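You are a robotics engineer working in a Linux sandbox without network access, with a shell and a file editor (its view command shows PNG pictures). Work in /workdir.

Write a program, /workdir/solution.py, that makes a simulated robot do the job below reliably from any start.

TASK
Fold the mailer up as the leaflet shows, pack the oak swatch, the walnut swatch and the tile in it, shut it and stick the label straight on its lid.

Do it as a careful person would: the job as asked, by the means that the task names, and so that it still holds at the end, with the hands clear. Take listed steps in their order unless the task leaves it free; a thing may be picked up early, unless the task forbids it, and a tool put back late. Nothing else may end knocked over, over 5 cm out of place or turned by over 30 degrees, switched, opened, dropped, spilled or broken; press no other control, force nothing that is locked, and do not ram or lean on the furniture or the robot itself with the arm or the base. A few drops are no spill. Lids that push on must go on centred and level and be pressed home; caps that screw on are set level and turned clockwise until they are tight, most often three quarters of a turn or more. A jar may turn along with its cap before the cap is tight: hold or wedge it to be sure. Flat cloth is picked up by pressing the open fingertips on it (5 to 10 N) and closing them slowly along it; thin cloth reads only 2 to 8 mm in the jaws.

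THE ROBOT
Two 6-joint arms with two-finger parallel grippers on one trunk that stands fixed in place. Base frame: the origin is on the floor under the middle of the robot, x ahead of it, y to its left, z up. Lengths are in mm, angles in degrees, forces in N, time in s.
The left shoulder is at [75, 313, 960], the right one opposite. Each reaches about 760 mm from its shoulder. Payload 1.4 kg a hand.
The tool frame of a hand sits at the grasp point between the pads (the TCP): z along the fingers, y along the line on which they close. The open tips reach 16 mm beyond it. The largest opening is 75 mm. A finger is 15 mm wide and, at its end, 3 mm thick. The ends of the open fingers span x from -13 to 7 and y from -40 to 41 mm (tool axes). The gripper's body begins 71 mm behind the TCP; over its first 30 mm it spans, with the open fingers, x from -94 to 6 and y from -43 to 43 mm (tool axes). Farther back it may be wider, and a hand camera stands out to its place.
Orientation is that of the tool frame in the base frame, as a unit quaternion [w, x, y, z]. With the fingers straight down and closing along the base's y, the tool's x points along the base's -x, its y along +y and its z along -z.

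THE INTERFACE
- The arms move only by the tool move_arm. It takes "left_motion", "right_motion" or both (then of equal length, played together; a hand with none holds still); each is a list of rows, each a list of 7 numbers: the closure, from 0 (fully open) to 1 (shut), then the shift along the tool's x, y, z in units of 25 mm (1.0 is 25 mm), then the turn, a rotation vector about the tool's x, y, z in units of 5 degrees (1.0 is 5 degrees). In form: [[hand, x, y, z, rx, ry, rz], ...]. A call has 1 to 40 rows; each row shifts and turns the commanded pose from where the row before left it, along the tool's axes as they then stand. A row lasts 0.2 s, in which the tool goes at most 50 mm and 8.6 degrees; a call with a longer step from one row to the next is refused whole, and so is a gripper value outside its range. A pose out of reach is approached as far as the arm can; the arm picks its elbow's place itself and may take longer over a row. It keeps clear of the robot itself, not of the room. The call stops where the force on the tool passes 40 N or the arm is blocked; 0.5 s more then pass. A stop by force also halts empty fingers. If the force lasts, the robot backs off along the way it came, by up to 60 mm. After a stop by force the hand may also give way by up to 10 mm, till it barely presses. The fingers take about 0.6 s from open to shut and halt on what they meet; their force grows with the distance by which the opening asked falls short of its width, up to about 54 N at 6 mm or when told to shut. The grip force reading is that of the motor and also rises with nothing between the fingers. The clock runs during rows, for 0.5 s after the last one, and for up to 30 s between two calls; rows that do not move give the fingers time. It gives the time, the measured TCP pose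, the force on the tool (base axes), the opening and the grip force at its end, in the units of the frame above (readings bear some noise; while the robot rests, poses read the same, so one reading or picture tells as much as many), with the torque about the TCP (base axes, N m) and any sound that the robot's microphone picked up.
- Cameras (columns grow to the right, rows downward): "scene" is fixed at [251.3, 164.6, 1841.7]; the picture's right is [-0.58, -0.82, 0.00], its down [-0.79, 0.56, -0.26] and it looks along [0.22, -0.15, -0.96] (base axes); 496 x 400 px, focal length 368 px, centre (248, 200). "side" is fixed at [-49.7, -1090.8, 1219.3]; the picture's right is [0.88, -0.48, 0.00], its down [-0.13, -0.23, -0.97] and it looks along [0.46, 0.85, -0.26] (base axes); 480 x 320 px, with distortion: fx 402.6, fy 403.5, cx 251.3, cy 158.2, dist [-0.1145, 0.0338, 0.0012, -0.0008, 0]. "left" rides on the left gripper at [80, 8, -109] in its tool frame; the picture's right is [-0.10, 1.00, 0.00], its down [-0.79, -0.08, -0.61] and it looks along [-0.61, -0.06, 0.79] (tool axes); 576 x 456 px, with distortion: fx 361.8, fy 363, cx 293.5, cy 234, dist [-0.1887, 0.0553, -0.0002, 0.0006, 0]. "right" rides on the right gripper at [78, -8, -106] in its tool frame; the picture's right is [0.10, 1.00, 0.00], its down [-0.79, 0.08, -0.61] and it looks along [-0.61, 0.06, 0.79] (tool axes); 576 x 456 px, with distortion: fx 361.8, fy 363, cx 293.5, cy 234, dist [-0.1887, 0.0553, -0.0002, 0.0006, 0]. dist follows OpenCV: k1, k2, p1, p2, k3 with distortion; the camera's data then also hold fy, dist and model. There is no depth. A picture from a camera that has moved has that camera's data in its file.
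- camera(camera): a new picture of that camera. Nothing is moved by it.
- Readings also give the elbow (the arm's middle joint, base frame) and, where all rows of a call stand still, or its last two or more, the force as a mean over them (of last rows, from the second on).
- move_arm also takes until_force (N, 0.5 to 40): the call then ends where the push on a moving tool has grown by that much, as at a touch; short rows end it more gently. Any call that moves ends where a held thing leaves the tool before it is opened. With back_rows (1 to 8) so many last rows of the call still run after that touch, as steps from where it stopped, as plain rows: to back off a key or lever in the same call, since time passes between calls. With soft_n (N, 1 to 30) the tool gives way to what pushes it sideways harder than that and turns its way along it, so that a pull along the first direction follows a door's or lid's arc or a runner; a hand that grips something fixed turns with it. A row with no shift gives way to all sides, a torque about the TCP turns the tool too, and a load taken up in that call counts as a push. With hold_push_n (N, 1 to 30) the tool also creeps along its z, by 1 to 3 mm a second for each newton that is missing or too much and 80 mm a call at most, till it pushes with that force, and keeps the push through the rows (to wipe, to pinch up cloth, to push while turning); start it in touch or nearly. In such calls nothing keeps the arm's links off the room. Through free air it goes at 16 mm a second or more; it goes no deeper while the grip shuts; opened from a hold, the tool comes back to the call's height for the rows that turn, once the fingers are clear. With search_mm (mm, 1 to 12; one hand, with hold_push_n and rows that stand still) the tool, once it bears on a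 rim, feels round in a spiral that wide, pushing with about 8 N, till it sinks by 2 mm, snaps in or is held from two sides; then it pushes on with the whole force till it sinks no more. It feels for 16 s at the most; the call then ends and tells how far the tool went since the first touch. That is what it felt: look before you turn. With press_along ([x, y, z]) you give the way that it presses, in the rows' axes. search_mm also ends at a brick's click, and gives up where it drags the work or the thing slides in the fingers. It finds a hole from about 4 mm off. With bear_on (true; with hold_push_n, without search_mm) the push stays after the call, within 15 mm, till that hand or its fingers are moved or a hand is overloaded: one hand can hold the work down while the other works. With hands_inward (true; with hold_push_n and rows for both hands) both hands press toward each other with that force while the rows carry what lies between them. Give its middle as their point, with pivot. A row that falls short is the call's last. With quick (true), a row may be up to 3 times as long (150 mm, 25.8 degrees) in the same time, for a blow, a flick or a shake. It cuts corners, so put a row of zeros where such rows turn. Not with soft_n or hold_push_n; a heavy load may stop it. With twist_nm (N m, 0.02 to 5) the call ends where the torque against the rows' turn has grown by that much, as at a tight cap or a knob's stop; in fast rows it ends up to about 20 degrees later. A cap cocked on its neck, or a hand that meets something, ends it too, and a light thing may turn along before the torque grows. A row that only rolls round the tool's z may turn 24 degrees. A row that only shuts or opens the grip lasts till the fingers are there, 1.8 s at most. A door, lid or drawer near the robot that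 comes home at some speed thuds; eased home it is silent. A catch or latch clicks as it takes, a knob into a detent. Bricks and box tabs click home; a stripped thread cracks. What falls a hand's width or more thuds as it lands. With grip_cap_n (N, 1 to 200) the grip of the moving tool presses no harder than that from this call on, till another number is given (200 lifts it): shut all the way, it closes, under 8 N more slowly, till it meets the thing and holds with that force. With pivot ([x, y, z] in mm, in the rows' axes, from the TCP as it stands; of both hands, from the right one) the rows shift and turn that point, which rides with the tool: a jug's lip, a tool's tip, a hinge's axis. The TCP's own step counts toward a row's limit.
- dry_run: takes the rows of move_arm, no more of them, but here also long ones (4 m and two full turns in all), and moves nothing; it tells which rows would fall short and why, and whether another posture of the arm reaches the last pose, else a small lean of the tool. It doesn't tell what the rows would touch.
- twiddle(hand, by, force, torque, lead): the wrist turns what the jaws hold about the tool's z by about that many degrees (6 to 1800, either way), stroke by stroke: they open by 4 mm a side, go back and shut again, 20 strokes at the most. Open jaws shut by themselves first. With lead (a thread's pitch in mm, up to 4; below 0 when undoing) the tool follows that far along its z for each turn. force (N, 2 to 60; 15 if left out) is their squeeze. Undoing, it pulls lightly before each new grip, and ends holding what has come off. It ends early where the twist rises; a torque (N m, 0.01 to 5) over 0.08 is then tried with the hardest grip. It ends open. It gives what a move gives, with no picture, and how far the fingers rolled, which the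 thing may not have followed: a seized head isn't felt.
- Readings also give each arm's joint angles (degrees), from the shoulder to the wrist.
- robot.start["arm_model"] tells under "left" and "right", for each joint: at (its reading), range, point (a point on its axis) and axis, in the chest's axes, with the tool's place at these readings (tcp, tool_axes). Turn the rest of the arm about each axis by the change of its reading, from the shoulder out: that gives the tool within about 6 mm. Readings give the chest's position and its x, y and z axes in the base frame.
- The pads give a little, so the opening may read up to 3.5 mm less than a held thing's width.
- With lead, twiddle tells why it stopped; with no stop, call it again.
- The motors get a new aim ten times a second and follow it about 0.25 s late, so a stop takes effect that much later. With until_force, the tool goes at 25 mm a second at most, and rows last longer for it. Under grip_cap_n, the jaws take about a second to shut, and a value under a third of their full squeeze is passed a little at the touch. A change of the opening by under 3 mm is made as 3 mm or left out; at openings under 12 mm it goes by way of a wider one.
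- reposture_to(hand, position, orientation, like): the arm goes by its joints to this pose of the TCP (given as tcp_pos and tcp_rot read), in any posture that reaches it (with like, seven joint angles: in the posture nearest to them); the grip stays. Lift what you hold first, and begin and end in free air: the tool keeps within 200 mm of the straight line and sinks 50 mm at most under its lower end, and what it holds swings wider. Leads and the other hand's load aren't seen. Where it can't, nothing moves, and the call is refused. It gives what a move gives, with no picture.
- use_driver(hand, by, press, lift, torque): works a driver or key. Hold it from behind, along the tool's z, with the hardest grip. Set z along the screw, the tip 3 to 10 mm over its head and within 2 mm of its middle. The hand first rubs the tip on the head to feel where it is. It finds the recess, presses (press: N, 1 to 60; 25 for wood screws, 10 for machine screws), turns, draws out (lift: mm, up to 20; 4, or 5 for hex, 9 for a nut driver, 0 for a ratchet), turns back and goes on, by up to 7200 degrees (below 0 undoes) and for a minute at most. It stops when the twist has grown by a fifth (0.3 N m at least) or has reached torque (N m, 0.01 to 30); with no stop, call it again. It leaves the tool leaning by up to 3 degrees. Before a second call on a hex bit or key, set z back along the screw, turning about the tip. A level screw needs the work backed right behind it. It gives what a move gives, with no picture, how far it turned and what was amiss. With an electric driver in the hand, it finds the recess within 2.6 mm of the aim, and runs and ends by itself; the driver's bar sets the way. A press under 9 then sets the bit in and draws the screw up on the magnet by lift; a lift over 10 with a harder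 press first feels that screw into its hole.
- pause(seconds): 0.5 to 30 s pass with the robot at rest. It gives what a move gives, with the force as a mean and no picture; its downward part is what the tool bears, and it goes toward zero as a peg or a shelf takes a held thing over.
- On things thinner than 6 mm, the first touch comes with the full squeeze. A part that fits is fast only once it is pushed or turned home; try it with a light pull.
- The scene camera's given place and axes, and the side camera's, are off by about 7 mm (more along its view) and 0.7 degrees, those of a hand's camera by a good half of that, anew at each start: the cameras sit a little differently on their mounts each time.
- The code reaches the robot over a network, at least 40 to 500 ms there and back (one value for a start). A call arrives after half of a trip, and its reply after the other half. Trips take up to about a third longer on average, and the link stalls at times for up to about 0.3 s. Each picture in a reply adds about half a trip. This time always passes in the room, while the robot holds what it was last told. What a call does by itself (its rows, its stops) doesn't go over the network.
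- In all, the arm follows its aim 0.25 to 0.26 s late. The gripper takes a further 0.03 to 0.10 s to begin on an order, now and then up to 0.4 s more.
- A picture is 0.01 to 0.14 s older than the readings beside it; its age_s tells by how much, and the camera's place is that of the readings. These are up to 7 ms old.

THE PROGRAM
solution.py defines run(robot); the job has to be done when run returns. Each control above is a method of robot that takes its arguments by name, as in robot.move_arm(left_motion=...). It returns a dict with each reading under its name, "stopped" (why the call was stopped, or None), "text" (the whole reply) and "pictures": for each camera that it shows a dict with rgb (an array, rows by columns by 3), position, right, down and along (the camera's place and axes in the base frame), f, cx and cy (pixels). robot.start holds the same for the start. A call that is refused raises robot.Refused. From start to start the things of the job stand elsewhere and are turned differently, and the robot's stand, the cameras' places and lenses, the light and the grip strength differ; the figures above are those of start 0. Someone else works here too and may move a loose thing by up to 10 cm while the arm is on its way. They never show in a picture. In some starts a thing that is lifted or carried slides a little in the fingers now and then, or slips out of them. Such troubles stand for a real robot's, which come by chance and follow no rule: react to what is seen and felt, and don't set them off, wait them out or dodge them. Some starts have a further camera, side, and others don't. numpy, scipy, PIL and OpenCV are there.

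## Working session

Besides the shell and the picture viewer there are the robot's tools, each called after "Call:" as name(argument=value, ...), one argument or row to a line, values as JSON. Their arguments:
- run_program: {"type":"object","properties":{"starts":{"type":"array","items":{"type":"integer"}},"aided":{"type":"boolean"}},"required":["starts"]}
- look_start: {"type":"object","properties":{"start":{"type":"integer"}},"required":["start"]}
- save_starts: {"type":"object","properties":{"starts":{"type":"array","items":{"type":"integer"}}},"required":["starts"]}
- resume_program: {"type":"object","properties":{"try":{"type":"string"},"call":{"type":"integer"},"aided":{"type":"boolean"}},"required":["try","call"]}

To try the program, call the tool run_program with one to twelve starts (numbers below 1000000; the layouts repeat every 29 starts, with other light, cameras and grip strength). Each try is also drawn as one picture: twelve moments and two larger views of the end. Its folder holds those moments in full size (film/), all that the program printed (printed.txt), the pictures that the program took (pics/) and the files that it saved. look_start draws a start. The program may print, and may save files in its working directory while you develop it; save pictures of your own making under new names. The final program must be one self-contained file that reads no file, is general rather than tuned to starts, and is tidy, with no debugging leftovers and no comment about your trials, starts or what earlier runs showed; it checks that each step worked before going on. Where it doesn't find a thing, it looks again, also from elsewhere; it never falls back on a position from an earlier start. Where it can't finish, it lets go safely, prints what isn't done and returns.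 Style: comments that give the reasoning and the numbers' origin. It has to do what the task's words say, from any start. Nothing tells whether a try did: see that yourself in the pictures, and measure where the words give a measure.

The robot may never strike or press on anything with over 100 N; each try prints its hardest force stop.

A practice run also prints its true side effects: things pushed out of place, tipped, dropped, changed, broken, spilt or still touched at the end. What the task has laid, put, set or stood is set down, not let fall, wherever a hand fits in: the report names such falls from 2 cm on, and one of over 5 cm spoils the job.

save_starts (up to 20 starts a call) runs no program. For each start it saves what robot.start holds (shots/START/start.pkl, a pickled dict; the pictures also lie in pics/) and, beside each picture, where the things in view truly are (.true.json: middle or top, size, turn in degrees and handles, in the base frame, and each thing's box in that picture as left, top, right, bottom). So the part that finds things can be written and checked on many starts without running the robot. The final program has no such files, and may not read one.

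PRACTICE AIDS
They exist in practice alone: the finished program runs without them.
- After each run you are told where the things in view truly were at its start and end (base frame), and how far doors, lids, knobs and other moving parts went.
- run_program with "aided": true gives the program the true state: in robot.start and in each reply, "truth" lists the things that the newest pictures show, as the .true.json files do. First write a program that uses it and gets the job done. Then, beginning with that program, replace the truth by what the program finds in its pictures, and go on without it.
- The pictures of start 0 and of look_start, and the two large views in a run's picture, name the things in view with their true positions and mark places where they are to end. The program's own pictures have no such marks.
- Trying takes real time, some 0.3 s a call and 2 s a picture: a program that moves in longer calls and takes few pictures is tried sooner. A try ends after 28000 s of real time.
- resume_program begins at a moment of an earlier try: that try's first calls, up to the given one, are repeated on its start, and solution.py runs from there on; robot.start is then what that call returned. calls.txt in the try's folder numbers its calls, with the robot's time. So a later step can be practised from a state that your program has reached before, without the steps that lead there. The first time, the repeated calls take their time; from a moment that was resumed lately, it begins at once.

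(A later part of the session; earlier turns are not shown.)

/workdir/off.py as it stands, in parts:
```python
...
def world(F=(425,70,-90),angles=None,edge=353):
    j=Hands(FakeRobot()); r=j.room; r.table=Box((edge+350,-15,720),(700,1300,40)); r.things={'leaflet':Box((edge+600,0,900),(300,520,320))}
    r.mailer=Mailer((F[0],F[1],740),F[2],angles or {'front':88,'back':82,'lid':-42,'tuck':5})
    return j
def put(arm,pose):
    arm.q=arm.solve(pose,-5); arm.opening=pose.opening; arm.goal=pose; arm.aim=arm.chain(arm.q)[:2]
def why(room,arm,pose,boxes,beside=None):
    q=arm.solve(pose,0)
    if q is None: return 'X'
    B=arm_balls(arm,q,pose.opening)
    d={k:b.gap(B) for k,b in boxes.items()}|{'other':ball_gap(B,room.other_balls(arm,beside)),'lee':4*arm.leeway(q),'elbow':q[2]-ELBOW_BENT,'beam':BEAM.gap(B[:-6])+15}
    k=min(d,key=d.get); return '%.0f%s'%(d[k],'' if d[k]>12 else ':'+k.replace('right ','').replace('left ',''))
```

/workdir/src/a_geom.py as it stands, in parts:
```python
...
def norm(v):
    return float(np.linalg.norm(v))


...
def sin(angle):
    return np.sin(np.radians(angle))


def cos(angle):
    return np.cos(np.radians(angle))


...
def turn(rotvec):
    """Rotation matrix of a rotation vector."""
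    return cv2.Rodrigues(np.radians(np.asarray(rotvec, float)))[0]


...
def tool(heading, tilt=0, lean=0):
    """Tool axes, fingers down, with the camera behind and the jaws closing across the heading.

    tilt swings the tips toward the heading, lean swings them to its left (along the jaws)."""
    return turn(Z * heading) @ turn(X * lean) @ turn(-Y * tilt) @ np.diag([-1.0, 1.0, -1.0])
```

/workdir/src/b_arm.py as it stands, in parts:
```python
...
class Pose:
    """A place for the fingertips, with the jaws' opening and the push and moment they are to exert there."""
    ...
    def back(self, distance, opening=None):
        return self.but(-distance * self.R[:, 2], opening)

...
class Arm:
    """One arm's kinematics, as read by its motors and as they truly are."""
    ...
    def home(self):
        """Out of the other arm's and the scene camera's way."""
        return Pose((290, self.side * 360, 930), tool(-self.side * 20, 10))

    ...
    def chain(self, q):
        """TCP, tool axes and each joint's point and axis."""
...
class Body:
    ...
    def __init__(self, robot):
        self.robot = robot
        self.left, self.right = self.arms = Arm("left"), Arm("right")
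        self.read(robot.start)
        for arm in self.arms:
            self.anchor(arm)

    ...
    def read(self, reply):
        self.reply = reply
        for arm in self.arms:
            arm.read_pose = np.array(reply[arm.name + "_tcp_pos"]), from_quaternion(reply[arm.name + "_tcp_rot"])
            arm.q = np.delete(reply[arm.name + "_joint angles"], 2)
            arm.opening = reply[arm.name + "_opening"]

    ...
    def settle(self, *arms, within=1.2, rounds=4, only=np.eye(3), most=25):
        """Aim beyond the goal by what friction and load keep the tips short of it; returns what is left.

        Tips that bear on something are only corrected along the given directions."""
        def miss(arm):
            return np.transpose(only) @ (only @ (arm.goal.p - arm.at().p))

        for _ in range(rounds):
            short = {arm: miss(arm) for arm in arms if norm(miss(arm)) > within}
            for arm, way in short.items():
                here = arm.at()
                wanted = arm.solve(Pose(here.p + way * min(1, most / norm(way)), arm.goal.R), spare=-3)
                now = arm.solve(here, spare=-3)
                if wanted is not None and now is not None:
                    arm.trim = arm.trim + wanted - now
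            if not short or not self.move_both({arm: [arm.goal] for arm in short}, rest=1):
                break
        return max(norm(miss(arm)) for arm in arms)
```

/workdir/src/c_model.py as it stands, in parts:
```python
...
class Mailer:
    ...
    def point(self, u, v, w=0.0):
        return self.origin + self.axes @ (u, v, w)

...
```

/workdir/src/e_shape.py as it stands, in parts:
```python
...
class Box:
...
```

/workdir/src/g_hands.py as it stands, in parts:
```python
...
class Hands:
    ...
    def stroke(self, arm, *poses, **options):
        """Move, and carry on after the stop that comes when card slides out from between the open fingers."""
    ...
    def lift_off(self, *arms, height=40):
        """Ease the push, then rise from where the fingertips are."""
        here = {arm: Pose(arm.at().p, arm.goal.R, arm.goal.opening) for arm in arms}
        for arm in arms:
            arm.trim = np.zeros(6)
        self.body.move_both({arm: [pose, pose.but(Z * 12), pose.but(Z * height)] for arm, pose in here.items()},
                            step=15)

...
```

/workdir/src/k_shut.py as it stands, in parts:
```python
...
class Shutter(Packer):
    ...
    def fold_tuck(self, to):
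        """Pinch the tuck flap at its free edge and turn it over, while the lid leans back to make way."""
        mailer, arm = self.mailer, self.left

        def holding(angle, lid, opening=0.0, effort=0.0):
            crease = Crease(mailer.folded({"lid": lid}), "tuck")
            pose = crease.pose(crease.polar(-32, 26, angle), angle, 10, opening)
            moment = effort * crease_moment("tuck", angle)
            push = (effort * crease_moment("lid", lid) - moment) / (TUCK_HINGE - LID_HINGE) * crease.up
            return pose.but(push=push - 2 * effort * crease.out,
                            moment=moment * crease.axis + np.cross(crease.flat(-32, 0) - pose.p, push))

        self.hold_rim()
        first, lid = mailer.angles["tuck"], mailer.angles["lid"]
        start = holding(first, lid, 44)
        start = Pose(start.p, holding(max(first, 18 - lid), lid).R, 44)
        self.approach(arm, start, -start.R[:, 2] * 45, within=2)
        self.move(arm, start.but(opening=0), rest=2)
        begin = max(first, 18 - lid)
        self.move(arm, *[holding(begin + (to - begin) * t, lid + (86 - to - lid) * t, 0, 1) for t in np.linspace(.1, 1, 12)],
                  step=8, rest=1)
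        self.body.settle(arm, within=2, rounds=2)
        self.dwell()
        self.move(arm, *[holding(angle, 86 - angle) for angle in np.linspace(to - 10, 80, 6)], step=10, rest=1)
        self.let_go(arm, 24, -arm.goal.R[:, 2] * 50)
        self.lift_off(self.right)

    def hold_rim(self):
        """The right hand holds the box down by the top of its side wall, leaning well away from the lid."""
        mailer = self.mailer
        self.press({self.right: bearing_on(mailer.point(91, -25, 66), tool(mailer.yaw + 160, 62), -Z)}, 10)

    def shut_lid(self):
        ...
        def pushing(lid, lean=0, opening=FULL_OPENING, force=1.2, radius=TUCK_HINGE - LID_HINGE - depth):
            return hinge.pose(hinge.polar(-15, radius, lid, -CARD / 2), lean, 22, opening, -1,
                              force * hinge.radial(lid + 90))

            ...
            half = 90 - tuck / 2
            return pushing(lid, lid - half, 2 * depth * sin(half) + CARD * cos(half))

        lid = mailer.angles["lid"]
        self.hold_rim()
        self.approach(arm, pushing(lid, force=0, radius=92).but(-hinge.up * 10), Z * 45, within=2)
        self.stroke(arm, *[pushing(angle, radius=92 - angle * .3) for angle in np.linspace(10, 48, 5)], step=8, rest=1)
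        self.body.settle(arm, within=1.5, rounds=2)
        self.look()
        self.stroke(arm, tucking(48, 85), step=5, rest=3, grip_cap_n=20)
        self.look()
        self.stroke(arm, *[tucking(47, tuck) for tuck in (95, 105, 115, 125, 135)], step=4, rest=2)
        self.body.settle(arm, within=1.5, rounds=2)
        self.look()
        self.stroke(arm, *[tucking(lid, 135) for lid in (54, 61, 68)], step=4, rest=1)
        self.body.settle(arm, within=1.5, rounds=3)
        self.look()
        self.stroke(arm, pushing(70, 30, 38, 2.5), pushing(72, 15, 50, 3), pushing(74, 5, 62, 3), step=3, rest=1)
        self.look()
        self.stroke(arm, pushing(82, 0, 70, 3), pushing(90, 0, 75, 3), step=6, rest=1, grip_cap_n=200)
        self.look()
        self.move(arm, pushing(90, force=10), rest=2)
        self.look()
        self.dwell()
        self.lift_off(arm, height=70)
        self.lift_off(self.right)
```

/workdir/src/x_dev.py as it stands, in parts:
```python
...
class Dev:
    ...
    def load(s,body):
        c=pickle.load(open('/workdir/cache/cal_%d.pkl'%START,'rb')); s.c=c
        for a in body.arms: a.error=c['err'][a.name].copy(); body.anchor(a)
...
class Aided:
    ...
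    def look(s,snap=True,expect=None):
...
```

```bash
cd /workdir && cat src/i_fold.py e19.py e23.py e27.py; cat mock.py off.py
```

```text
# ---------------------------------------------------------------- folding


class Folder(Mover):
    """The leaflet's steps 2 to 5."""

    def fold_front(self, to):
        """With the blank sideways: the left hand holds the floor, a right finger pushes the wall over."""
        mailer, arm = self.mailer, self.right
        crease = Crease(mailer, "front")

        def finger(angle, effort=0.0, radius=42):
            opening = np.interp(angle, (40, 90), (45, 20))
            return crease.pose(crease.polar(25, radius, angle, -CARD / 2), 60, 20, opening, -1,
                               effort * crease_moment("front", angle) / radius * crease.radial(angle + 90))

        self.press({self.left: bearing_on(mailer.point(0, 26, CARD), tool(mailer.yaw, 20, -35), -Z)})
        self.approach(arm, crease.pose(crease.flat(25, 74, 2), 60, 20, 45, -1), Z * 25)
        self.move(arm, finger(3, radius=48), step=6)
        self.move(arm, *[finger(angle, .8) for angle in np.linspace(15, to, 12)], step=8, rest=1)
        self.body.settle(arm, only=[crease.radial(to + 90)], within=.8)
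        self.dwell()
        arm.trim = np.zeros(6)
        self.move(arm, *[finger(angle) for angle in np.linspace(to - 10, 60, 6)], finger(60).but(Z * 55), step=12)
        self.lift_off(self.left)

    def fold_back(self, to):
        """The left hand grips lid and tuck flap as one and drives the back wall over, the lid leaning back."""
        mailer, arm = self.mailer, self.left
        crease = Crease(mailer, "back")
        edge, grip = TUCK_EDGE - HALF_WIDTH, TUCK_HINGE - LID_HINGE - 14

        def lower_finger(point, slope, opening=70):
            return crease.pose(point, slope, 20, opening, -1)

        def holding(back, lid, opening=0.0, effort=1.0):
            """back is the wall's angle, lid the lid's over the table."""
            hinge = crease.polar(0, WALL, back)
            pose = crease.pose(hinge + grip * crease.radial(lid), lid, 20, opening)
            moment = effort * crease_moment("lid", lid - back)
            push = (effort * crease_moment("back", back) - moment) / WALL * crease.radial(back + 90)
            return pose.but(push=push, moment=np.cross(hinge - pose.p, push) + moment * crease.axis)

        self.press({self.right: mailer.pose((0, -50, CARD + 2.4), -90, 20, 0, 44)})
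        # Along the table the fingertip passes clear under the tuck crease, in whose groove it would catch.
        self.approach(arm, lower_finger(crease.flat(0, edge + 12, 2), 55), Z * 25)
        self.move(arm, lower_finger(crease.flat(0, WALL + grip - 3, 1), 55), step=8, rest=1)
        self.body.settle(arm, within=2, rounds=2)
        spot = crease.polar(0, WALL, 18) + grip * crease.radial(32)
        self.move(arm, lower_finger(spot, 35), lower_finger(spot, 35, 0), step=8, rest=2)
        self.move(arm, *[holding(back, min(back + 10, 60)) for back in np.linspace(30, to, 13)], step=10, rest=1)
        self.body.settle(arm, only=[crease.radial(to + 90)])
        self.dwell()
        arm.trim = np.zeros(6)
        self.move(arm, *[holding(back, 60 - (to - back) / 3, 0, (back - 90) / (to - 90))
                         for back in np.linspace(to - 5, 90, 6)], step=10, rest=1)
        free = arm.goal.but(opening=40)
        self.move(arm, free, free.back(90), step=20)
        self.lift_off(self.right, height=80)

    def wall_grip(self, arm, mailer, opening=0.0):
        """Jaws on the upright front wall, at the arm's own end of it and leaning away from the other end."""
        return mailer.pose((-50 * arm.side, -HALF_WIDTH, 40), -90 * arm.side, 33, 0, opening)

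    def grip_wall(self, arm):
        pose = self.wall_grip(arm, self.mailer, 40)
        self.approach(arm, pose.but(self.mailer.axes @ (0, -6, 0)), Z * 45, within=2)
        self.move(arm, pose, pose.but(opening=0), rest=2, step=6)

    def let_go(self, arm, opening=30, way=Z * 50):
        """Ease all push where the hand stands, open and withdraw."""
        here = Pose(arm.at().p, arm.goal.R, arm.goal.opening)
        arm.trim = np.zeros(6)
        self.move(arm, here, here.but(opening=opening), rest=1, step=8)
        self.move(arm, here.but(way, opening), step=15)

    def carry(self, goal):
        """The left hand takes the mailer by its front wall to the goal, a little above the table."""
        arm, start = self.left, self.mailer
        self.grip_wall(arm)
        way = [self.wall_grip(arm, start.toward(goal, t)).but(Z * 22) for t in np.linspace(0, 1, 8)]
        self.move(arm, *way, step=12)
        self.room.mailer = start.toward(goal, 1)
        self.set_down(self.wall_grip(arm, self.mailer), 0)
        self.let_go(arm)

    def fold_ear(self, arm, wall, to):
        """Pinch the ear from above and turn the hand about its crease. The grip keeps the wall upright, too."""
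        mailer, s = self.mailer, -arm.side
        t, flip, tilt = (-1, 0, 5) if wall == "front" else (1, 180, 33)

        def holding(angle, opening=0.0, effort=0.0):
            along = vec(s * cos(angle), -t * sin(angle), 0)
            pose = mailer.pose(vec(s * EAR_HINGE, t * HALF_WIDTH, 44) + 35 * along, bearing(along) - 90 + flip, tilt,
                               0, opening)
            return pose.but(moment=-s * t * Z * effort * crease_moment("left back ear", angle))

        # Where the wrist can't roll back as far as the ear stands, the jaws meet it askew.
        name = "%s %s ear" % (arm.name, wall)
        first = next((angle for angle in np.arange(mailer.angles[name], to, 5)
                      if arm.solve(holding(angle), spare=6) is not None), to)
        start = holding(first, 34 + .4 * (first - mailer.angles[name]))
        start = start.but((mailer.on(name, s * 125, t * 108) - start.p) * (1, 1, 0))
        self.approach(arm, start, -start.R[:, 2] * 45, within=2)
        self.move(arm, start.but(opening=0), holding(first), step=6, rest=2)
        self.move(arm, *[holding(angle, 0, 1) for angle in np.linspace(first + 10, to, 12)], step=8, rest=1)
        self.body.settle(arm, within=1.5, rounds=2)
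        self.dwell()
        self.move(arm, *[holding(angle) for angle in np.linspace(to - 10, 90, 5)], step=8, rest=1)
        self.let_go(arm, 24, -arm.goal.R[:, 2] * 45)

    def roll_side(self, arm):
        """Raise the outer wall and roll the inner wall over the ears, in one stroke of the inner finger."""
        mailer, s, side, holder = self.mailer, -arm.side, arm.name, self.body.other(arm)
        crease = Crease(mailer, side + " outer")

        def shape(outer, roll):
            return mailer.folded({side + " outer": outer, side + " top": roll / 2, side + " inner": roll / 2})

        def raising(outer):
            """Until the inner wall is steeper than the finger's back, its edge rides on that."""
            roll = .4 * outer
            edge = shape(outer, roll).on(side + " inner", s * SIDE_EDGE, -7, -CARD / 2)
            slope = max(outer + roll, 55)
            tip = edge - 19 * crease.radial(slope) - 3 * crease.radial(slope + 90)
            tip[2] = max(tip[2], mailer.origin[2] + 4)
            return crease.pose(tip, 43, 25, np.interp(outer, (45, 80), (0, 66)), 1)

        def rolling(roll, squeeze=0.0):
            """From 90 degrees on, the outer finger keeps the outer wall from springing back."""
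            tip = shape(90, roll).on(side + " inner", s * 206, -7, -CARD / 2)
            slope = np.interp(roll, (40, 90, 140), (45, 60, 88))
            width = ((crease.origin - tip) @ crease.out + CARD / 2) / sin(slope)
            opening = np.interp(roll, (65, 95), (66, width))
            pose = crease.pose(tip, slope, 25, opening, 1)
            return pose.but(opening=opening - squeeze, push=-Z * 2 * sin(roll))

        # The other hand holds the far back ear down on the floor, which keeps the back wall upright.
        def ear_grip(back, opening=0.0):
            pose = mailer.pose((-s * EAR_HINGE, 22, 42), 0, 25, 0, opening)
            return pose.swung(mailer.point(0, HALF_WIDTH), (back - 90) * mailer.axes[:, 0])

        grip = ear_grip(max(mailer.angles["back"], 92 * (mailer.angles[holder.name + " outer"] < 45)))
        self.approach(holder, ear_grip(mailer.angles["back"], 34), Z * 40, within=2)
        self.move(holder, ear_grip(mailer.angles["back"]), rest=4, grip_cap_n=20)
        self.move(holder, grip.but(push=-Z * 8), step=4, rest=1)
        self.move(holder, grip.swung(mailer.point(-s * HALF_LENGTH, 0), -s * 6 * mailer.axes[:, 1]).but(push=-Z * 3),
                  step=6, rest=1)
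        under = raising(10)
        self.approach(arm, under.but(crease.out * 28), Z * 30, within=2)
        self.move(arm, under, step=8)
        self.move(holder, grip.but(push=-Z * 10), step=6, rest=1)
        self.stroke(arm, *[raising(outer) for outer in range(20, 91, 10)], step=10, rest=1)
        for roll in ((45,55,65),(75,85,95),(105,115,125),(135,145,155),(165,175,180)):
            self.stroke(arm, *[rolling(r) for r in roll], step=8, rest=1)
            self.body.settle(arm, within=2, rounds=1)
        self.stroke(arm, rolling(180, 9), rest=3)
        self.dwell()
        # Under a light grip the pads slip down the double wall, and drag the inner wall's tabs to the floor.
        for cap, force in ((10, 8), (10, 20), (7, 20)):
            self.body.move(arm, arm.goal.but(opening=0, push=-Z * force), rest=4, grip_cap_n=cap)
        self.let_go(arm, 30, Z * 70)
        self.move(arm, arm.goal.but(opening=0), grip_cap_n=200)
        self.latch(arm)
        self.let_go(holder)
        self.move(holder, holder.goal, grip_cap_n=200)

    def latch(self, arm):
        """Press on the wall's top until its tabs have clicked into the floor."""
        mailer = self.mailer
        self.press({arm: bearing_on(mailer.point(-88 * arm.side, 0, 67), tool(mailer.yaw + 90, 5), -Z)}, 10)
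        self.move(arm, arm.goal.but(push=-Z * 17), rest=3)
        self.lift_off(arm)
class J(Aided,Folder): pass
def run(robot):
    j=J(Dev(robot)); j.setup(); L,R=j.body.arms; room=j.room
    j.go_home(L,R); j.look()
    S=Mailer((np.clip(room.edge+55,390,415),30,room.top),0); F=Mailer((425,70,room.top),-90)
    busy=np.vstack([footprint(stations(j.route(S))),footprint([F]),[S.point(u,v,8) for u in(-50,0,50) for v in(310,340)],[F.point(u,v,8) for u in(-260,-300) for v in(-50,0,50)]])
    for k in SAMPLES:
        if np.linalg.norm(busy-room.things[k].centre,axis=1).min()<55: j.park(k,busy); j.look()
    j.save('parked')
    for i in range(8):
        M=j.mailer
        if norm((M.origin-S.origin)[:2])<12 and abs(wrap(M.yaw))<5: break
        j.slide_once(S); a,b=j.route(S)[:2]; j.look(expect=a.toward(b,1/max(1,strokes_between(a,b))))
    j.go_home(L); j.save('sideways')
    j.start_flap(R,'front'); j.look(expect=j.mailer.folded({'front':13})); j.fold_front(150); j.go_home(R); j.look(expect=j.mailer.folded({'front':88})); j.save('front')
    j.start_flap(L,'tuck'); j.look(expect=j.mailer.folded({'tuck':13})); j.fold_back(152); j.look(expect=j.mailer.folded({'back':89,'lid':-45})); j.go_home(L,R); j.look(); j.save('back')
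class J(Aided,Folder): pass
def run(robot):
    j=J(Dev(robot)); j.setup('042_start0/state_front.pkl'); L,R=j.body.arms; room=j.room
    j.start_flap(L,'tuck'); j.look(expect=j.mailer.folded({'tuck':13})); j.fold_back(148); room.mailer=j.mailer.folded({'back':82,'lid':-45}); j.go_home(L,R); j.look(); j.save('back')
    assert MOCK or j.mailer.angles['back']>70
    j.carry(Mailer((425,70,j.mailer.origin[2]),-90)); j.go_home(L); j.look(); j.save('carried')
    for arm in (R,L):
        o=j.body.other(arm); j.press({o:bearing_on(j.mailer.point(190*arm.side,0,CARD),tool(j.mailer.yaw+90,10),-Z)},12)
        for wall in ('front','back'):
            j.fold_ear(arm,wall,148); room.mailer=j.mailer.folded({arm.name+' '+wall+' ear':88})
        j.lift_off(o); j.go_home(arm,o); j.look(); j.save('ears_'+arm.name)
    for arm in (L,):
        j.roll_side(arm); room.mailer=j.mailer.folded({arm.name+' '+k:90 for k in('outer','top','inner')}); j.go_home(L,R); j.look(); j.save('side_'+arm.name)
class J(Aided,Shutter): pass
def run(robot):
    j=J(Dev(robot)); j.setup('046_start0/state_box.pkl'); L,R=j.body.arms; room=j.room
    j.carry(Mailer((420,0,j.mailer.origin[2]),-90)); j.go_home(L); j.look()
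    for name in SAMPLES:
        j.pack(name); j.go_home(L); j.look(); M=j.mailer
        for k in SAMPLES*(not MOCK and name=='tile'): log("==",k,M.own(room.things[k].centre),wrap(room.things[k].yaw-M.yaw-90,180))
        for k in SAMPLES[:SAMPLES.index(name)+1]: room.things.pop(k,0)
    j.save('packed')
    look=j.look
    def look2(*a,**k):
        look(*a,**k)
        for n in SAMPLES: room.things.pop(n,0)
    j.look=look2
    for arm in (L,R):
        j.fold_wing(arm,152); room.mailer=j.mailer.folded({arm.name+' wing':90,'lid':5}); j.go_home(arm); j.look(); j.save('wing_'+arm.name)
    j.fold_tuck(140); room.mailer=j.mailer.folded({'tuck':80,'lid':3}); j.go_home(L); j.look(); j.save('tuck')
    j.look=lambda:None if MOCK else j.robot.snap(j.body,'scene')
    j.shut_lid(); room.mailer=j.mailer.folded({'lid':90}); j.go_home(L); look2(); j.dwell(); look2(); j.save('shut')
"""offline dry run of solution.py: perfect arms, nothing moves. usage: mock.py [state.pkl|start]"""
import sys,os,pickle,runpy,copy,traceback,numpy as np,json
from scipy.spatial.transform import Rotation as Rot
arg=sys.argv[1] if len(sys.argv)>1 else '0'
n=int(arg) if arg.isdigit() else 0
d='/tmp/mock_start%d'%n; os.makedirs(d,exist_ok=True); os.chdir(d)
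if os.path.exists('log.txt'): os.remove('log.txt')
G=runpy.run_path('/workdir/solution.py')
class Refused(Exception): pass
class Robot:
    Refused=Refused
    def __init__(s):
        s.start=pickle.load(open('/workdir/shots/%d/start.pkl'%(n%29),'rb'))
        if arg.isdigit(): s.start['truth']=json.load(open('/workdir/shots/%d/pics/000_scene.true.json'%(n%29)))['things']
        s.r={k:v for k,v in s.start.items() if k not in('truth',)}; s.arms={k:G['Arm'](k) for k in('left','right')}
        s.pose={k:(np.array(s.r[k+'_tcp_pos']),G['from_quaternion'](s.r[k+'_tcp_rot'])) for k in s.arms}; s.t=0
        if not arg.isdigit():
            for a in pickle.load(open('/workdir/'+arg,'rb'))['arms']: s.pose[a['name']]=a['aim']; s.put(a['name'],a['opening'])
            s.start=dict(s.r)
    def put(s,k,op):
        p,R=s.pose[k]; q=s.arms[k].joints(p,R); s.r[k+'_tcp_pos']=p; s.r[k+'_tcp_rot']=np.roll(Rot.from_matrix(R).as_quat(),1); s.r[k+'_joint angles']=np.insert(q,2,0); s.r[k+'_opening']=op
    def move_arm(s,left_motion=None,right_motion=None,**o):
        for k,m in(('left',left_motion),('right',right_motion)):
            if not m: continue
            p,R=s.pose[k]
            for r in m:
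                r=np.array(r); assert np.linalg.norm(r[1:4])*25<=50 and np.linalg.norm(r[4:])*5<=8.6
                p=p+R@r[1:4]*25; R=R@G['turn'](r[4:]*5)
            s.pose[k]=p,R; s.put(k,75*(1-r[0]))
            if s.arms[k].leeway(np.delete(s.r[k+'_joint angles'],2))<0: print('aim beyond limits',k,np.round(s.r[k+'_joint angles']))
        s.t+=.2*len(left_motion or right_motion)+.7; s.r['t']=s.t
        return dict(s.r,stopped=None)
    def camera(s,camera): return dict(s.r,stopped=None)
    def pause(s,seconds): return dict(s.r,stopped=None)
g=G['run'].__globals__
g['Body'].settle=lambda *a,**k:0
g['Dev'].snap=lambda *a,**k:None
g['Mover'].take_sample=lambda j,name,pose:(j.approach(j.left,pose,g['Z']*28),True)[1]
r=Robot()
try: G['run'](r); print('mock ok, t=%.0f'%r.t)
except Exception: print(''.join(l for l in traceback.format_exc().splitlines(True)[3:] if not set(l)<=set(' ~^\n'))[-700:]); os.system('tail -2 log.txt')
os.system('grep -A1 "!!" log.txt | grep -v ^-- | cut -c1-100')
import glob,pickle,json,time,os
exec(''.join(open(f).read() for f in sorted(glob.glob('/workdir/src/[a-w]_*.py'))))
np.set_printoptions(precision=1,suppress=True,linewidth=200)
class FakeRobot:
    def __init__(s,n=0): s.start=pickle.load(open('/workdir/shots/%d/start.pkl'%n,'rb'))
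def world(F=(425,70,-90),angles=None,edge=353):
    j=Hands(FakeRobot()); r=j.room; r.table=Box((edge+350,-15,720),(700,1300,40)); r.things={'leaflet':Box((edge+600,0,900),(300,520,320))}
    r.mailer=Mailer((F[0],F[1],740),F[2],angles or {'front':88,'back':82,'lid':-42,'tuck':5})
    return j
def put(arm,pose):
    arm.q=arm.solve(pose,-5); arm.opening=pose.opening; arm.goal=pose; arm.aim=arm.chain(arm.q)[:2]
def why(room,arm,pose,boxes,beside=None):
    q=arm.solve(pose,0)
    if q is None: return 'X'
    B=arm_balls(arm,q,pose.opening)
    d={k:b.gap(B) for k,b in boxes.items()}|{'other':ball_gap(B,room.other_balls(arm,beside)),'lee':4*arm.leeway(q),'elbow':q[2]-ELBOW_BENT,'beam':BEAM.gap(B[:-6])+15}
    k=min(d,key=d.get); return '%.0f%s'%(d[k],'' if d[k]>12 else ':'+k.replace('right ','').replace('left ',''))
```

```bash
cd /workdir && cat src/d_vision.py; python3 - <<'E'
import json
d=json.load(open('shots/0/pics/000_scene.true.json'))
for t in d['things']:
    if not t['name'].startswith('mailer '): print(t)
print([k for k in d if k!='things'])
print(d['things'][1:3])
E
```

```text
# ---------------------------------------------------------------- pictures


class View:
    """A picture with its camera's lens and place."""

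    def __init__(self, data):
        self.rgb = np.asarray(data["rgb"])
        self.focal = vec(data["f"], data.get("fy", data["f"]))
        self.centre = vec(data["cx"], data["cy"])
        self.dist = np.array(data.get("dist", np.zeros(5)), float)
        u, _, vt = np.linalg.svd(np.array([data["right"], data["down"], data["along"]], float).T)
        self.eye, self.axes = np.array(data["position"], float), u @ vt
        self.doubt = vec(8, 8, 12, .8, .8, .8)      # of the place and turn of the camera
        soft = cv2.GaussianBlur(self.rgb.astype(np.float32), (0, 0), .7) + 2
        self.light = soft.max(2)
        # Card is brown and the table blue-grey; this ratio tells them apart in sun and shade alike.
        self.warmth = (soft[..., 0] - soft[..., 2]) / (soft[..., 0] + soft[..., 2])
        self.hidden = np.zeros(self.light.shape, bool)

    def nudged(self, change):
        other = object.__new__(View)
        other.__dict__.update(self.__dict__, eye=self.eye + change[:3], axes=turn(change[3:6]) @ self.axes)
        return other

    def pixels(self, points):
        """Where points show; NaN behind the camera or far to its side, where the lens model fails."""
        local = (np.asarray(points, float) - self.eye) @ self.axes
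        flat = local[..., :2] / np.maximum(local[..., 2:], 1e-6)
        flat[(np.abs(flat) > 1.5).any(-1)] = np.nan
        x, y = flat[..., 0], flat[..., 1]
        k1, k2, p1, p2, k3 = self.dist
        r = x * x + y * y
        bend = 1 + r * (k1 + r * (k2 + r * k3))
        return self.centre + self.focal * np.stack([x * bend + 2 * p1 * x * y + p2 * (r + 2 * x * x),
                                                    y * bend + p1 * (r + 2 * y * y) + 2 * p2 * x * y], -1)

    def rays(self, pixels):
        seen = ((np.asarray(pixels, float) - self.centre) / self.focal).reshape(-1, 1, 2)
        flat = cv2.undistortPointsIter(seen, np.eye(3), self.dist, None, None, (3, 20, 1e-8))[:, 0]
        return np.c_[flat, np.ones(len(flat))] @ self.axes.T

    def on_level(self, pixels, z):
        rays = self.rays(pixels)
        return self.eye + rays * (z - self.eye[2]) / rays[:, 2:]

    def masked(self, image):
        return np.where(self.hidden, np.nan, image).astype(np.float32)

    def hide_black(self):
        """Mark the black hands: broad, dark and without colour."""
        dark = (self.light < .45 * np.percentile(self.light, 75)) & (self.warmth < .14)
        dark = cv2.morphologyEx(dark.astype(np.uint8), cv2.MORPH_OPEN, np.ones((5, 5)))
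        self.hidden |= cv2.dilate(dark, np.ones((7, 7))) > 0


def sample(image, pixels):
    """The image between its pixels; NaN outside of it."""
    where = np.nan_to_num(pixels, nan=-9).astype(np.float32)
    shape = where.shape[:-1]
    where = where.reshape(-1, shape[-1], 2)
    if not where.size:
        return np.zeros(shape + image.shape[2:], np.float32)
    values = cv2.remap(image, where[..., 0], where[..., 1], cv2.INTER_LINEAR,
                       borderMode=cv2.BORDER_CONSTANT, borderValue=(np.nan,) * 3)
    return values.reshape(shape + image.shape[2:])


def rim_points(mailer, chosen, sink):
    """Room places and outward directions of rim points, sink mm off the card's middle plane."""
    R, t = mailer.frames()
    owner = RIM_OWNER[chosen]
    places = RIM_PLACE[chosen] + np.outer(sink, Z)
    return np.einsum("nij,nj->ni", R[owner], places) + t[owner], np.einsum("nij,nj->ni", R[owner], RIM_NORMAL[chosen])


def visible_rim(view, mailer):
    """The rim points that stand out against what is not card: index, sink, pixel and outward direction there."""
    chosen = np.arange(len(RIM_OWNER))
    places, outward = rim_points(mailer, chosen, np.zeros(len(chosen)))
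    faces = mailer.frames()[0][RIM_OWNER][:, :, 2]
    to_eye = view.eye - places
    # A cut edge turned toward the camera is dark, and reads as half card; else the near face bounds it.
    sink = np.where((to_eye * outward).sum(1) > 0, 0, np.sign((to_eye * faces).sum(1)) * CARD / 2)
    places = places + faces * sink[:, None]
    pixels = view.pixels(places)
    along = view.pixels(places + np.cross(faces, outward)) - pixels
    normals = along[:, ::-1] * (1, -1) / np.maximum(np.linalg.norm(along, axis=1, keepdims=True), 1e-9)
    normals *= np.sign(((view.pixels(places + outward) - pixels) * normals).sum(1, keepdims=True))
    size = vec(*view.light.shape[::-1])
    chosen = np.flatnonzero((np.abs(pixels - size / 2) < size / 2 + 40).all(1) & np.isfinite(normals).all(1))
    if not len(chosen):
        return chosen, sink[chosen], pixels[chosen], normals[chosen]
    gap = np.maximum(2.0, 3.0 * view.focal[0] / np.linalg.norm(to_eye[chosen], axis=1))[:, None]
    probes = [pixels[chosen] + k * gap * normals[chosen] for k in (-1, 1, 2)]
    met = mailer.hit(view.eye, view.rays(np.concatenate(probes)))[0].reshape(3, -1)
    chosen = chosen[(met[0] >= 0) & (met[1] < 0) & (met[2] < 0)]
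    return chosen, sink[chosen], pixels[chosen], normals[chosen]


def find_steps(image, pixels, normals, reach):
    """How far along each normal the image falls most steeply, and by how much."""
    offsets = np.arange(-reach - 2, reach + 2.01, .5)
    profile = sample(image, pixels[:, None] + normals[:, None] * offsets[:, None])
    fall = (profile[:, :-8] + profile[:, 2:-6] - profile[:, 6:-2] - profile[:, 8:]) / 2
    whole = np.isfinite(fall).all(1)
    fall = np.nan_to_num(fall)
    near = np.abs(np.arange(fall.shape[1]) - fall.argmax(1)[:, None]) < 6
    weights = np.clip(fall - .7 * fall.max(1, keepdims=True), 0, None) * near
    return (weights * offsets[4:-4]).sum(1) / (weights.sum(1) + 1e-9), np.where(whole, fall.max(1), np.nan)


CARD_WARMTH = 0.3       # above the table's


def card_edges(view, mailer, reach):
    """Rim points matched to the picture, and the share of those in sight that found an edge."""
    chosen, sink, pixels, normals = visible_rim(view, mailer)
    offsets, falls = find_steps(view.masked(view.warmth / CARD_WARMTH), pixels, normals, reach)
    good = np.nan_to_num(falls) > .35
    found = (pixels + offsets[:, None] * normals)[good]
    return (chosen[good], sink[good], found, normals[good]), good.sum() / max(np.isfinite(falls).sum(), 1)


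def edge_errors(view, mailer, edges):
    chosen, sink, found, normals = edges
    return np.nan_to_num(((view.pixels(rim_points(mailer, chosen, sink)[0]) - found) * normals).sum(1), nan=30)


def sight_blank(view, mailer):
    """Fit a hand camera's place to the flat blank: the view put right, and how well that is known."""
    _, _, pixels, normals = visible_rim(view, mailer)
    if len(pixels) < 40:
        return None
    # Up to 6 degrees and 20 mm of error shift the picture by some 60 pixels: find that shift first.
    image = view.masked(np.clip(view.warmth / CARD_WARMTH, -.2, 1))
    shifts = np.stack(np.meshgrid(*[np.arange(-66, 67, 3)] * 2), -1).reshape(-1, 1, 2)
    contrast = sample(image, pixels - 5 * normals + shifts) - sample(image, pixels + 5 * normals + shifts)
    dx, dy = shifts[np.nansum(contrast, 1).argmax(), 0]
    change = np.r_[0, 0, 0, np.degrees(view.axes @ (dy, -dx, 0) / view.focal[0])]
    for reach in (14, 10, 7, 5, 3, 3):
        edges, share = card_edges(view.nudged(change), mailer, reach)
        if len(edges[0]) < 40:
            return None
        fit = least_squares(lambda x: np.r_[edge_errors(view.nudged(x), mailer, edges), x[:3] / 30, x[3:] / 10],
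                            change, loss="cauchy", f_scale=reach / 5, max_nfev=12)
        change = fit.x
    if share < .6 or np.median(np.abs(fit.fun)) > .7:
        return None
    return view.nudged(change), np.linalg.inv(fit.jac.T @ fit.jac)


FINGER_CORNERS = np.array([[6.5, -39, 15.5], [6.5, 39, 15.5]])      # topmost in a hand camera's picture


def finger_pixels(light, guesses):
    """The tops of the two open black fingers in a picture that is light around them, or None."""
    found = []
    for guess in guesses:
        left, top = np.round(guess).astype(int) - 32
        patch = cv2.resize(light[top:top + 72, left:left + 64], None, fx=4, fy=4, interpolation=cv2.INTER_CUBIC)
        black, behind = np.percentile(patch, 3), np.median(patch[:32])
        labels = cv2.connectedComponents((patch < (black + behind) / 2).astype(np.uint8))[1]
        if behind < 1.6 * black or not labels[-1].any():
            return None
        rows, columns = np.nonzero(labels == np.bincount(labels[-1][labels[-1] > 0]).argmax())
        if rows.min() < 8:
            return None
        crown = (rows >= rows.min() + 6) & (rows < rows.min() + 12)
        found.append((left, top) + (vec(columns[crown].mean(), rows.min()) + .5) / 4 - .5)
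    return np.array(found)


class HandView(View):
    """A picture from a hand, placed by what is known of that arm's errors."""

    def __init__(self, data, arm):
        super().__init__(data)
        p, R = arm.read_pose
        self.arm, self.q, self.torques = arm, arm.q.copy(), arm.weight_torques(arm.q)
        self.mount = R.T @ (self.eye - p), R.T @ self.axes
        self.eye, self.axes = self.placed(arm.error)
        self.doubt = vec(1.2, 1.2, 1.2, .2, .2, .2)
        self.hide_black()

    def mounted(self, error):
        return self.mount[0] + error[21:24], turn(error[18:21]) @ self.mount[1]

    def placed(self, error):
        p, R = self.arm.truly(self.q, error, self.torques)
        eye, axes = self.mounted(error)
        return p + R @ eye, R @ axes

    def own_fingers(self, error):
        """The pixels at which the open fingers' corners should show."""
        view = self.nudged(np.zeros(6))
        view.eye, view.axes = self.mounted(error)
        return view.pixels(FINGER_CORNERS)


def calibrate(sightings, fingers, mailer):
    """Fit both arms' errors and the blank's place to the sightings; returns the blank and the worst miss."""
    arms = list(fingers)
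    weights = []
    for view, seen, spread in sightings:
        # The joints' play isn't modelled: it leaves about a millimetre and 0.2 degrees in each sighting.
        weights.append(np.linalg.cholesky(np.linalg.inv(spread + np.diag(view.doubt ** 2))).T)

    def misses(x):
        errors = {arm: x[4 + 24 * i:28 + 24 * i] for i, arm in enumerate(arms)}
        swivel, out = turn(Z * x[3]), []
        for (view, seen, _), weight in zip(sightings, weights):
            eye, axes = view.placed(errors[view.arm])
            eye = mailer.origin + swivel.T @ (eye - mailer.origin - x[:3])
            out.append(weight @ np.r_[eye - seen.eye, rotvec(swivel.T @ axes @ seen.axes.T)])
        for arm, (view, pixels) in fingers.items():
            out += [(errors[arm] - ERROR_USUAL) / ERROR_SPREAD, (view.own_fingers(errors[arm]) - pixels).ravel() / .7]
        return np.concatenate(out + [x[:4] / 100])

    start = np.concatenate([np.zeros(4)] + [arm.error for arm in arms])
    fit = least_squares(misses, start, loss="soft_l1", f_scale=2, x_scale="jac", max_nfev=25)
    for i, arm in enumerate(arms):
        arm.error = fit.x[4 + 24 * i:28 + 24 * i]
    each = np.linalg.norm(fit.fun[:6 * len(sightings)].reshape(-1, 6), axis=1)
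    return Mailer(mailer.origin + fit.x[:3], mailer.yaw + fit.x[3], mailer.angles), each

{'name': 'mailer', 'centre': [438.0, -3.0, 741.0], 'size': [186.0, 113.0, 3.0], 'yaw': -88.0, 'tilt': 0, 'foot_top_z': [740.0, 743.0], 'box': [223, 184, 278, 248]}
{'name': 'oak swatch', 'centre': [640.0, 194.0, 748.0], 'size': [70.0, 45.0, 16.0], 'yaw': 129.0, 'tilt': 0, 'foot_top_z': [740.0, 756.0], 'box': [157, 185, 179, 211]}
{'name': 'walnut swatch', 'centre': [683.0, 360.0, 748.0], 'size': [70.0, 45.0, 16.0], 'yaw': 10.0, 'tilt': 0, 'foot_top_z': [740.0, 756.0], 'box': [100, 204, 127, 230]}
{'name': 'tile', 'centre': [446.0, 298.0, 748.0], 'size': [70.0, 45.0, 16.0], 'yaw': 61.0, 'tilt': 0, 'foot_top_z': [740.0, 756.0], 'box': [160, 261, 185, 280]}
{'name': 'label', 'centre': [642.0, -330.0, 815.0], 'size': [80.0, 70.0, 0.0], 'yaw': -105.0, 'tilt': 0, 'foot_top_z': [815.0, 816.0], 'box': [291, 85, 323, 112]}
['time_s']
[{'name': 'oak swatch', 'centre': [640.0, 194.0, 748.0], 'size': [70.0, 45.0, 16.0], 'yaw': 129.0, 'tilt': 0, 'foot_top_z': [740.0, 756.0], 'box': [157, 185, 179, 211]}, {'name': 'mailer inside', 'top': [442.0, -2.0, 743.0], 'size': [142.0, 86.0], 'yaw': -88.0}]
```

View /workdir/start0/pics/000_scene.png

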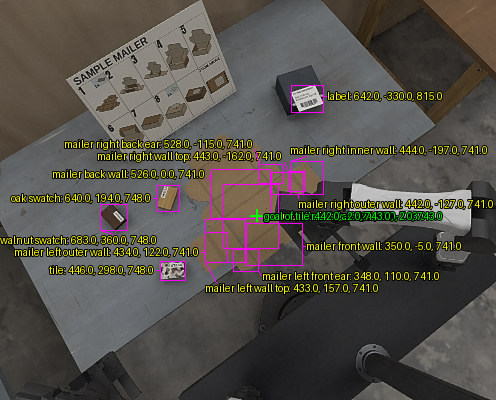

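```bash
cd /workdir && python3 - <<'E'
import re
s=open('src/b_arm.py').read()
s=s.replace("""                if wanted is not None and now is not None:
                    arm.trim = arm.trim + wanted - now
""","""                if wanted is not None and now is not None:
                    trim = arm.trim + wanted - now
                    # At some 4 mm a newton, 35 mm keep the push on whatever blocks the tips under 10 N.
                    arm.trim = trim * min(1, 35 / max(norm(arm.chain(now + trim)[0] - arm.chain(now)[0]), 1))
""")
s=s.replace("""        self.reply = reply
        for arm in self.arms:
""","""        self.reply = reply
        self.heard += str(reply.get("heard") or "")
        for arm in self.arms:
""")
s=s.replace("""        self.robot = robot
        self.left, self.right = self.arms = Arm("left"), Arm("right")
""","""        self.robot, self.heard = robot, ""
        self.left, self.right = self.arms = Arm("left"), Arm("right")
""")
open('src/b_arm.py','w').write(s)
s=open('src/k_shut.py').read()
s=s.replace("        self.look()\n","")
s=s.replace("mailer.point(91, -25, 66)","mailer.point(87.5, -30, 66)")
s=s.replace("""        self.stroke(arm, pushing(82, 0, 70, 3)""","""        self.lift_off(self.right)
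        self.stroke(arm, pushing(82, 0, 70, 3)""")
s=s.replace("""        self.lift_off(arm, height=70)
        self.lift_off(self.right)
""","""        self.lift_off(arm, height=70)
""")
open('src/k_shut.py','w').write(s)
E
python3 - <<'E'
import json,numpy as np
for n in range(29):
    T={}
    for c in('scene','left','right','side'):
        try: T|={t['name']:t for t in json.load(open('/workdir/shots/%d/pics/000_%s.true.json'%(n,c)))['things']}
        except: pass
    l=T.get('label')
    if not l: print(n,None); continue
    d=np.array(l['centre'][:2])-(60,-300); a=np.radians(l['yaw']); y=np.array([-np.sin(a),np.cos(a)])
    e=np.array(l['centre'][:2])-35*y-(60,-300)
    print(n,l['centre'],l['yaw'],'edge r=%.0f out=%.0f  heading=%.0f'%(np.linalg.norm(e),np.degrees(np.arctan2(e[1],e[0])),l['yaw']+90), end=' | ' if n%2==0 else '\n')
E
ls v pics | head -60
```

```text
0 [642.0, -330.0, 815.0] -105.0 edge r=549 out=-2  heading=-15 | 1 [449.0, -402.0, 815.0] -83.0 edge r=370 out=-17  heading=7
2 [303.0, -319.0, 815.0] -69.0 edge r=213 out=-9  heading=21 | 3 [528.0, -403.0, 815.0] -82.0 edge r=447 out=-14  heading=8
4 [301.0, -338.0, 815.0] -86.0 edge r=210 out=-11  heading=4 | 5 [578.0, -208.0, 815.0] -95.0 edge r=492 out=11  heading=-5
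6 [459.0, -435.0, 815.0] -99.0 edge r=387 out=-20  heading=-9 | 7 [475.0, -475.0, 815.0] -83.0 edge r=420 out=-25  heading=7
8 [540.0, -312.0, 815.0] -86.0 edge r=445 out=-2  heading=4 | 9 [529.0, -373.0, 815.0] -91.0 edge r=440 out=-9  heading=-1
10 [541.0, -441.0, 815.0] -106.0 edge r=466 out=-16  heading=-16 | 11 [475.0, -320.0, 815.0] -110.0 edge r=382 out=-1  heading=-20
12 [414.0, -345.0, 815.0] -112.0 edge r=323 out=-6  heading=-22 | 13 [460.0, -346.0, 815.0] -114.0 edge r=369 out=-5  heading=-24
14 [560.0, -291.0, 815.0] -89.0 edge r=465 out=1  heading=1 | 15 [463.0, -406.0, 815.0] -91.0 edge r=383 out=-16  heading=-1
16 [511.0, -264.0, 815.0] -119.0 edge r=424 out=7  heading=-29 | 17 [392.0, -388.0, 815.0] -114.0 edge r=309 out=-14  heading=-24
18 [402.0, -348.0, 815.0] -53.0 edge r=322 out=-12  heading=37 | 19 [461.0, -503.0, 815.0] -106.0 edge r=415 out=-28  heading=-16
20 [597.0, -406.0, 815.0] -77.0 edge r=516 out=-13  heading=13 | 21 [584.0, -357.0, 815.0] -106.0 edge r=493 out=-6  heading=-16
22 [570.0, -349.0, 815.0] -77.0 edge r=479 out=-7  heading=13 | 23 [330.0, -382.0, 815.0] -90.0 edge r=249 out=-19  heading=0
24 [459.0, -377.0, 815.0] -92.0 edge r=372 out=-12  heading=-2 | 25 [382.0, -307.0, 815.0] -120.0 edge r=292 out=2  heading=-30
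26 [373.0, -480.0, 815.0] -90.0 edge r=331 out=-33  heading=0 | 27 [340.0, -345.0, 815.0] -119.0 edge r=251 out=-6  heading=-29
28 [395.0, -359.0, 815.0] -64.0 edge r=313 out=-14  heading=26 | pics:

v:
a.png
avg.npy
b.png
cal.pkl
l0.png
l1.png
l2.png
m0.png
m1.png
m2.png
m3.png
m4.png
m5.png
```

```bash
cd /workdir && cat > t.py <<'E'
from off import *
j=world(); R=j.right; room=j.room; put(j.left,j.left.home())
for n in range(29):
    T={}
    for c in('scene','left','right','side'):
        try: T|={t['name']:t for t in json.load(open('/workdir/shots/%d/pics/000_%s.true.json'%(n,c)))['things']}
        except: pass
    l=T['label']; A=turn(Z*l['yaw']); c=np.array(l['centre']); h=l['yaw']+90
    boxes={'table':Box((700,0,720),(1000,1300,40)),'feeder':Box(c+A@(0,48,-38),(120,118,74),A)}
    out=[]
    for s in (1,-1):
      for lean in (30,45,60,75):
        P=Pose(c+A@(0,-21,0),tool(h+s*90,0,-s*lean),20)
        out.append(min((why(room,R,p,boxes) for p in (P,P.back(30))),key=lambda w:-99 if w=='X' else int(w.split(':')[0]))[:6].ljust(6))
      out.append('|')
    print(n,c[:2],h,*out)
for s in (1,-1):
  for box in ((420,0),(420,-60),(460,-60)):
    print(s,box,[why(room,R,Pose((box[0]-21,box[1],812),tool(s*90,0,-s*lean),20),{'table':room.table}) for lean in (30,45,60,75,85)])
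E
python3 t.py
```

```text
0 [ 642. -330.] -15.0 6:feed 9:feed 11:fee 13     | 6:feed 9:feed 11:fee 13     |
1 [ 449. -402.] 7.0 6:feed 9:feed 11:fee X      | 6:feed 9:feed 11:fee 10:lee |
2 [ 303. -319.] 21.0 X      X      X      X      | 6:feed 9:feed 3:beam -17:be |
3 [ 528. -403.] 8.0 6:feed 9:feed 11:fee X      | 6:feed 9:feed 11:fee 13     |
4 [ 301. -338.] 4.0 6:feed X      X      X      | 6:feed 2:lee  X      X      |
5 [ 578. -208.] -5.0 6:feed 9:feed 11:fee 13     | 6:feed 9:feed 11:fee 13     |
6 [ 459. -435.] -9.0 6:feed 9:feed 11:fee X      | 6:feed 9:feed 11:fee X      |
7 [ 475. -475.] 7.0 X      X      7:lee  1:lee  | 6:feed 9:feed 11:fee 13     |
8 [ 540. -312.] 4.0 6:feed 9:feed 11:fee X      | 6:feed 9:feed 11:fee X      |
9 [ 529. -373.] -1.0 6:feed 9:feed 11:fee X      | 6:feed 9:feed 11:fee X      |
10 [ 541. -441.] -16.0 6:feed 9:feed 11:fee X      | 6:feed 9:feed 11:fee X      |
11 [ 475. -320.] -20.0 6:feed 9:feed 11:fee X      | 6:feed 9:feed 11:fee X      |
12 [ 414. -345.] -22.0 6:feed 9:feed 11:fee X      | 6:feed 9:feed X      X      |
13 [ 460. -346.] -24.0 6:feed 9:feed 11:fee X      | 6:feed 9:feed 11:fee X      |
14 [ 560. -291.] 1.0 6:feed 9:feed 11:fee X      | 6:feed 9:feed 11:fee X      |
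15 [ 463. -406.] -1.0 6:feed 9:feed 11:fee X      | 6:feed 9:feed 11:fee X      |
16 [ 511. -264.] -29.0 6:feed 9:feed 11:fee 13     | X      X      X      13     |
17 [ 392. -388.] -24.0 6:feed 9:feed 4:lee  X      | 6:feed 9:feed X      X      |
18 [ 402. -348.] 37.0 X      X      X      X      | 6:feed 9:feed 11:fee 13     |
19 [ 461. -503.] -16.0 6:feed 9:feed 11:fee X      | 6:feed 9:feed 11:fee X      |
20 [ 597. -406.] 13.0 6:feed 9:feed 11:fee 13     | 6:feed 9:feed 11:fee 13     |
21 [ 584. -357.] -16.0 6:feed 9:feed 11:fee 13     | 6:feed 9:feed 11:fee 11:lee |
22 [ 570. -349.] 13.0 6:feed 9:feed 11:fee 8:lee  | 6:feed 9:feed 11:fee 13     |
23 [ 330. -382.] 0.0 6:feed X      X      X      | 6:feed 9:feed X      X      |
24 [ 459. -377.] -2.0 6:feed 9:feed 11:fee X      | 6:feed 9:feed 11:fee X      |
25 [ 382. -307.] -30.0 6:feed 9:feed 11:fee 7:beam | X      X      X      X      |
26 [ 373. -480.] 0.0 X      X      X      X      | 6:feed 9:feed 11:fee 13     |
27 [ 340. -345.] -29.0 6:feed 9:feed 11:fee X      | 6:feed X      X      X      |
28 [ 395. -359.] 26.0 X      X      X      X      | 6:feed 9:feed 11:fee 13     |
1 (420, 0) ['65', '63', '61', '12:beam', '-7:beam']
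1 (420, -60) ['65', '63', '61', '12:beam', 'X']
1 (460, -60) ['65', '63', '61', '41', 'X']
-1 (420, 0) ['X', 'X', 'X', '12:beam', 'X']
-1 (420, -60) ['X', 'X', 'X', '8:lee', 'X']
-1 (460, -60) ['X', 'X', '15', '20', 'X']
```

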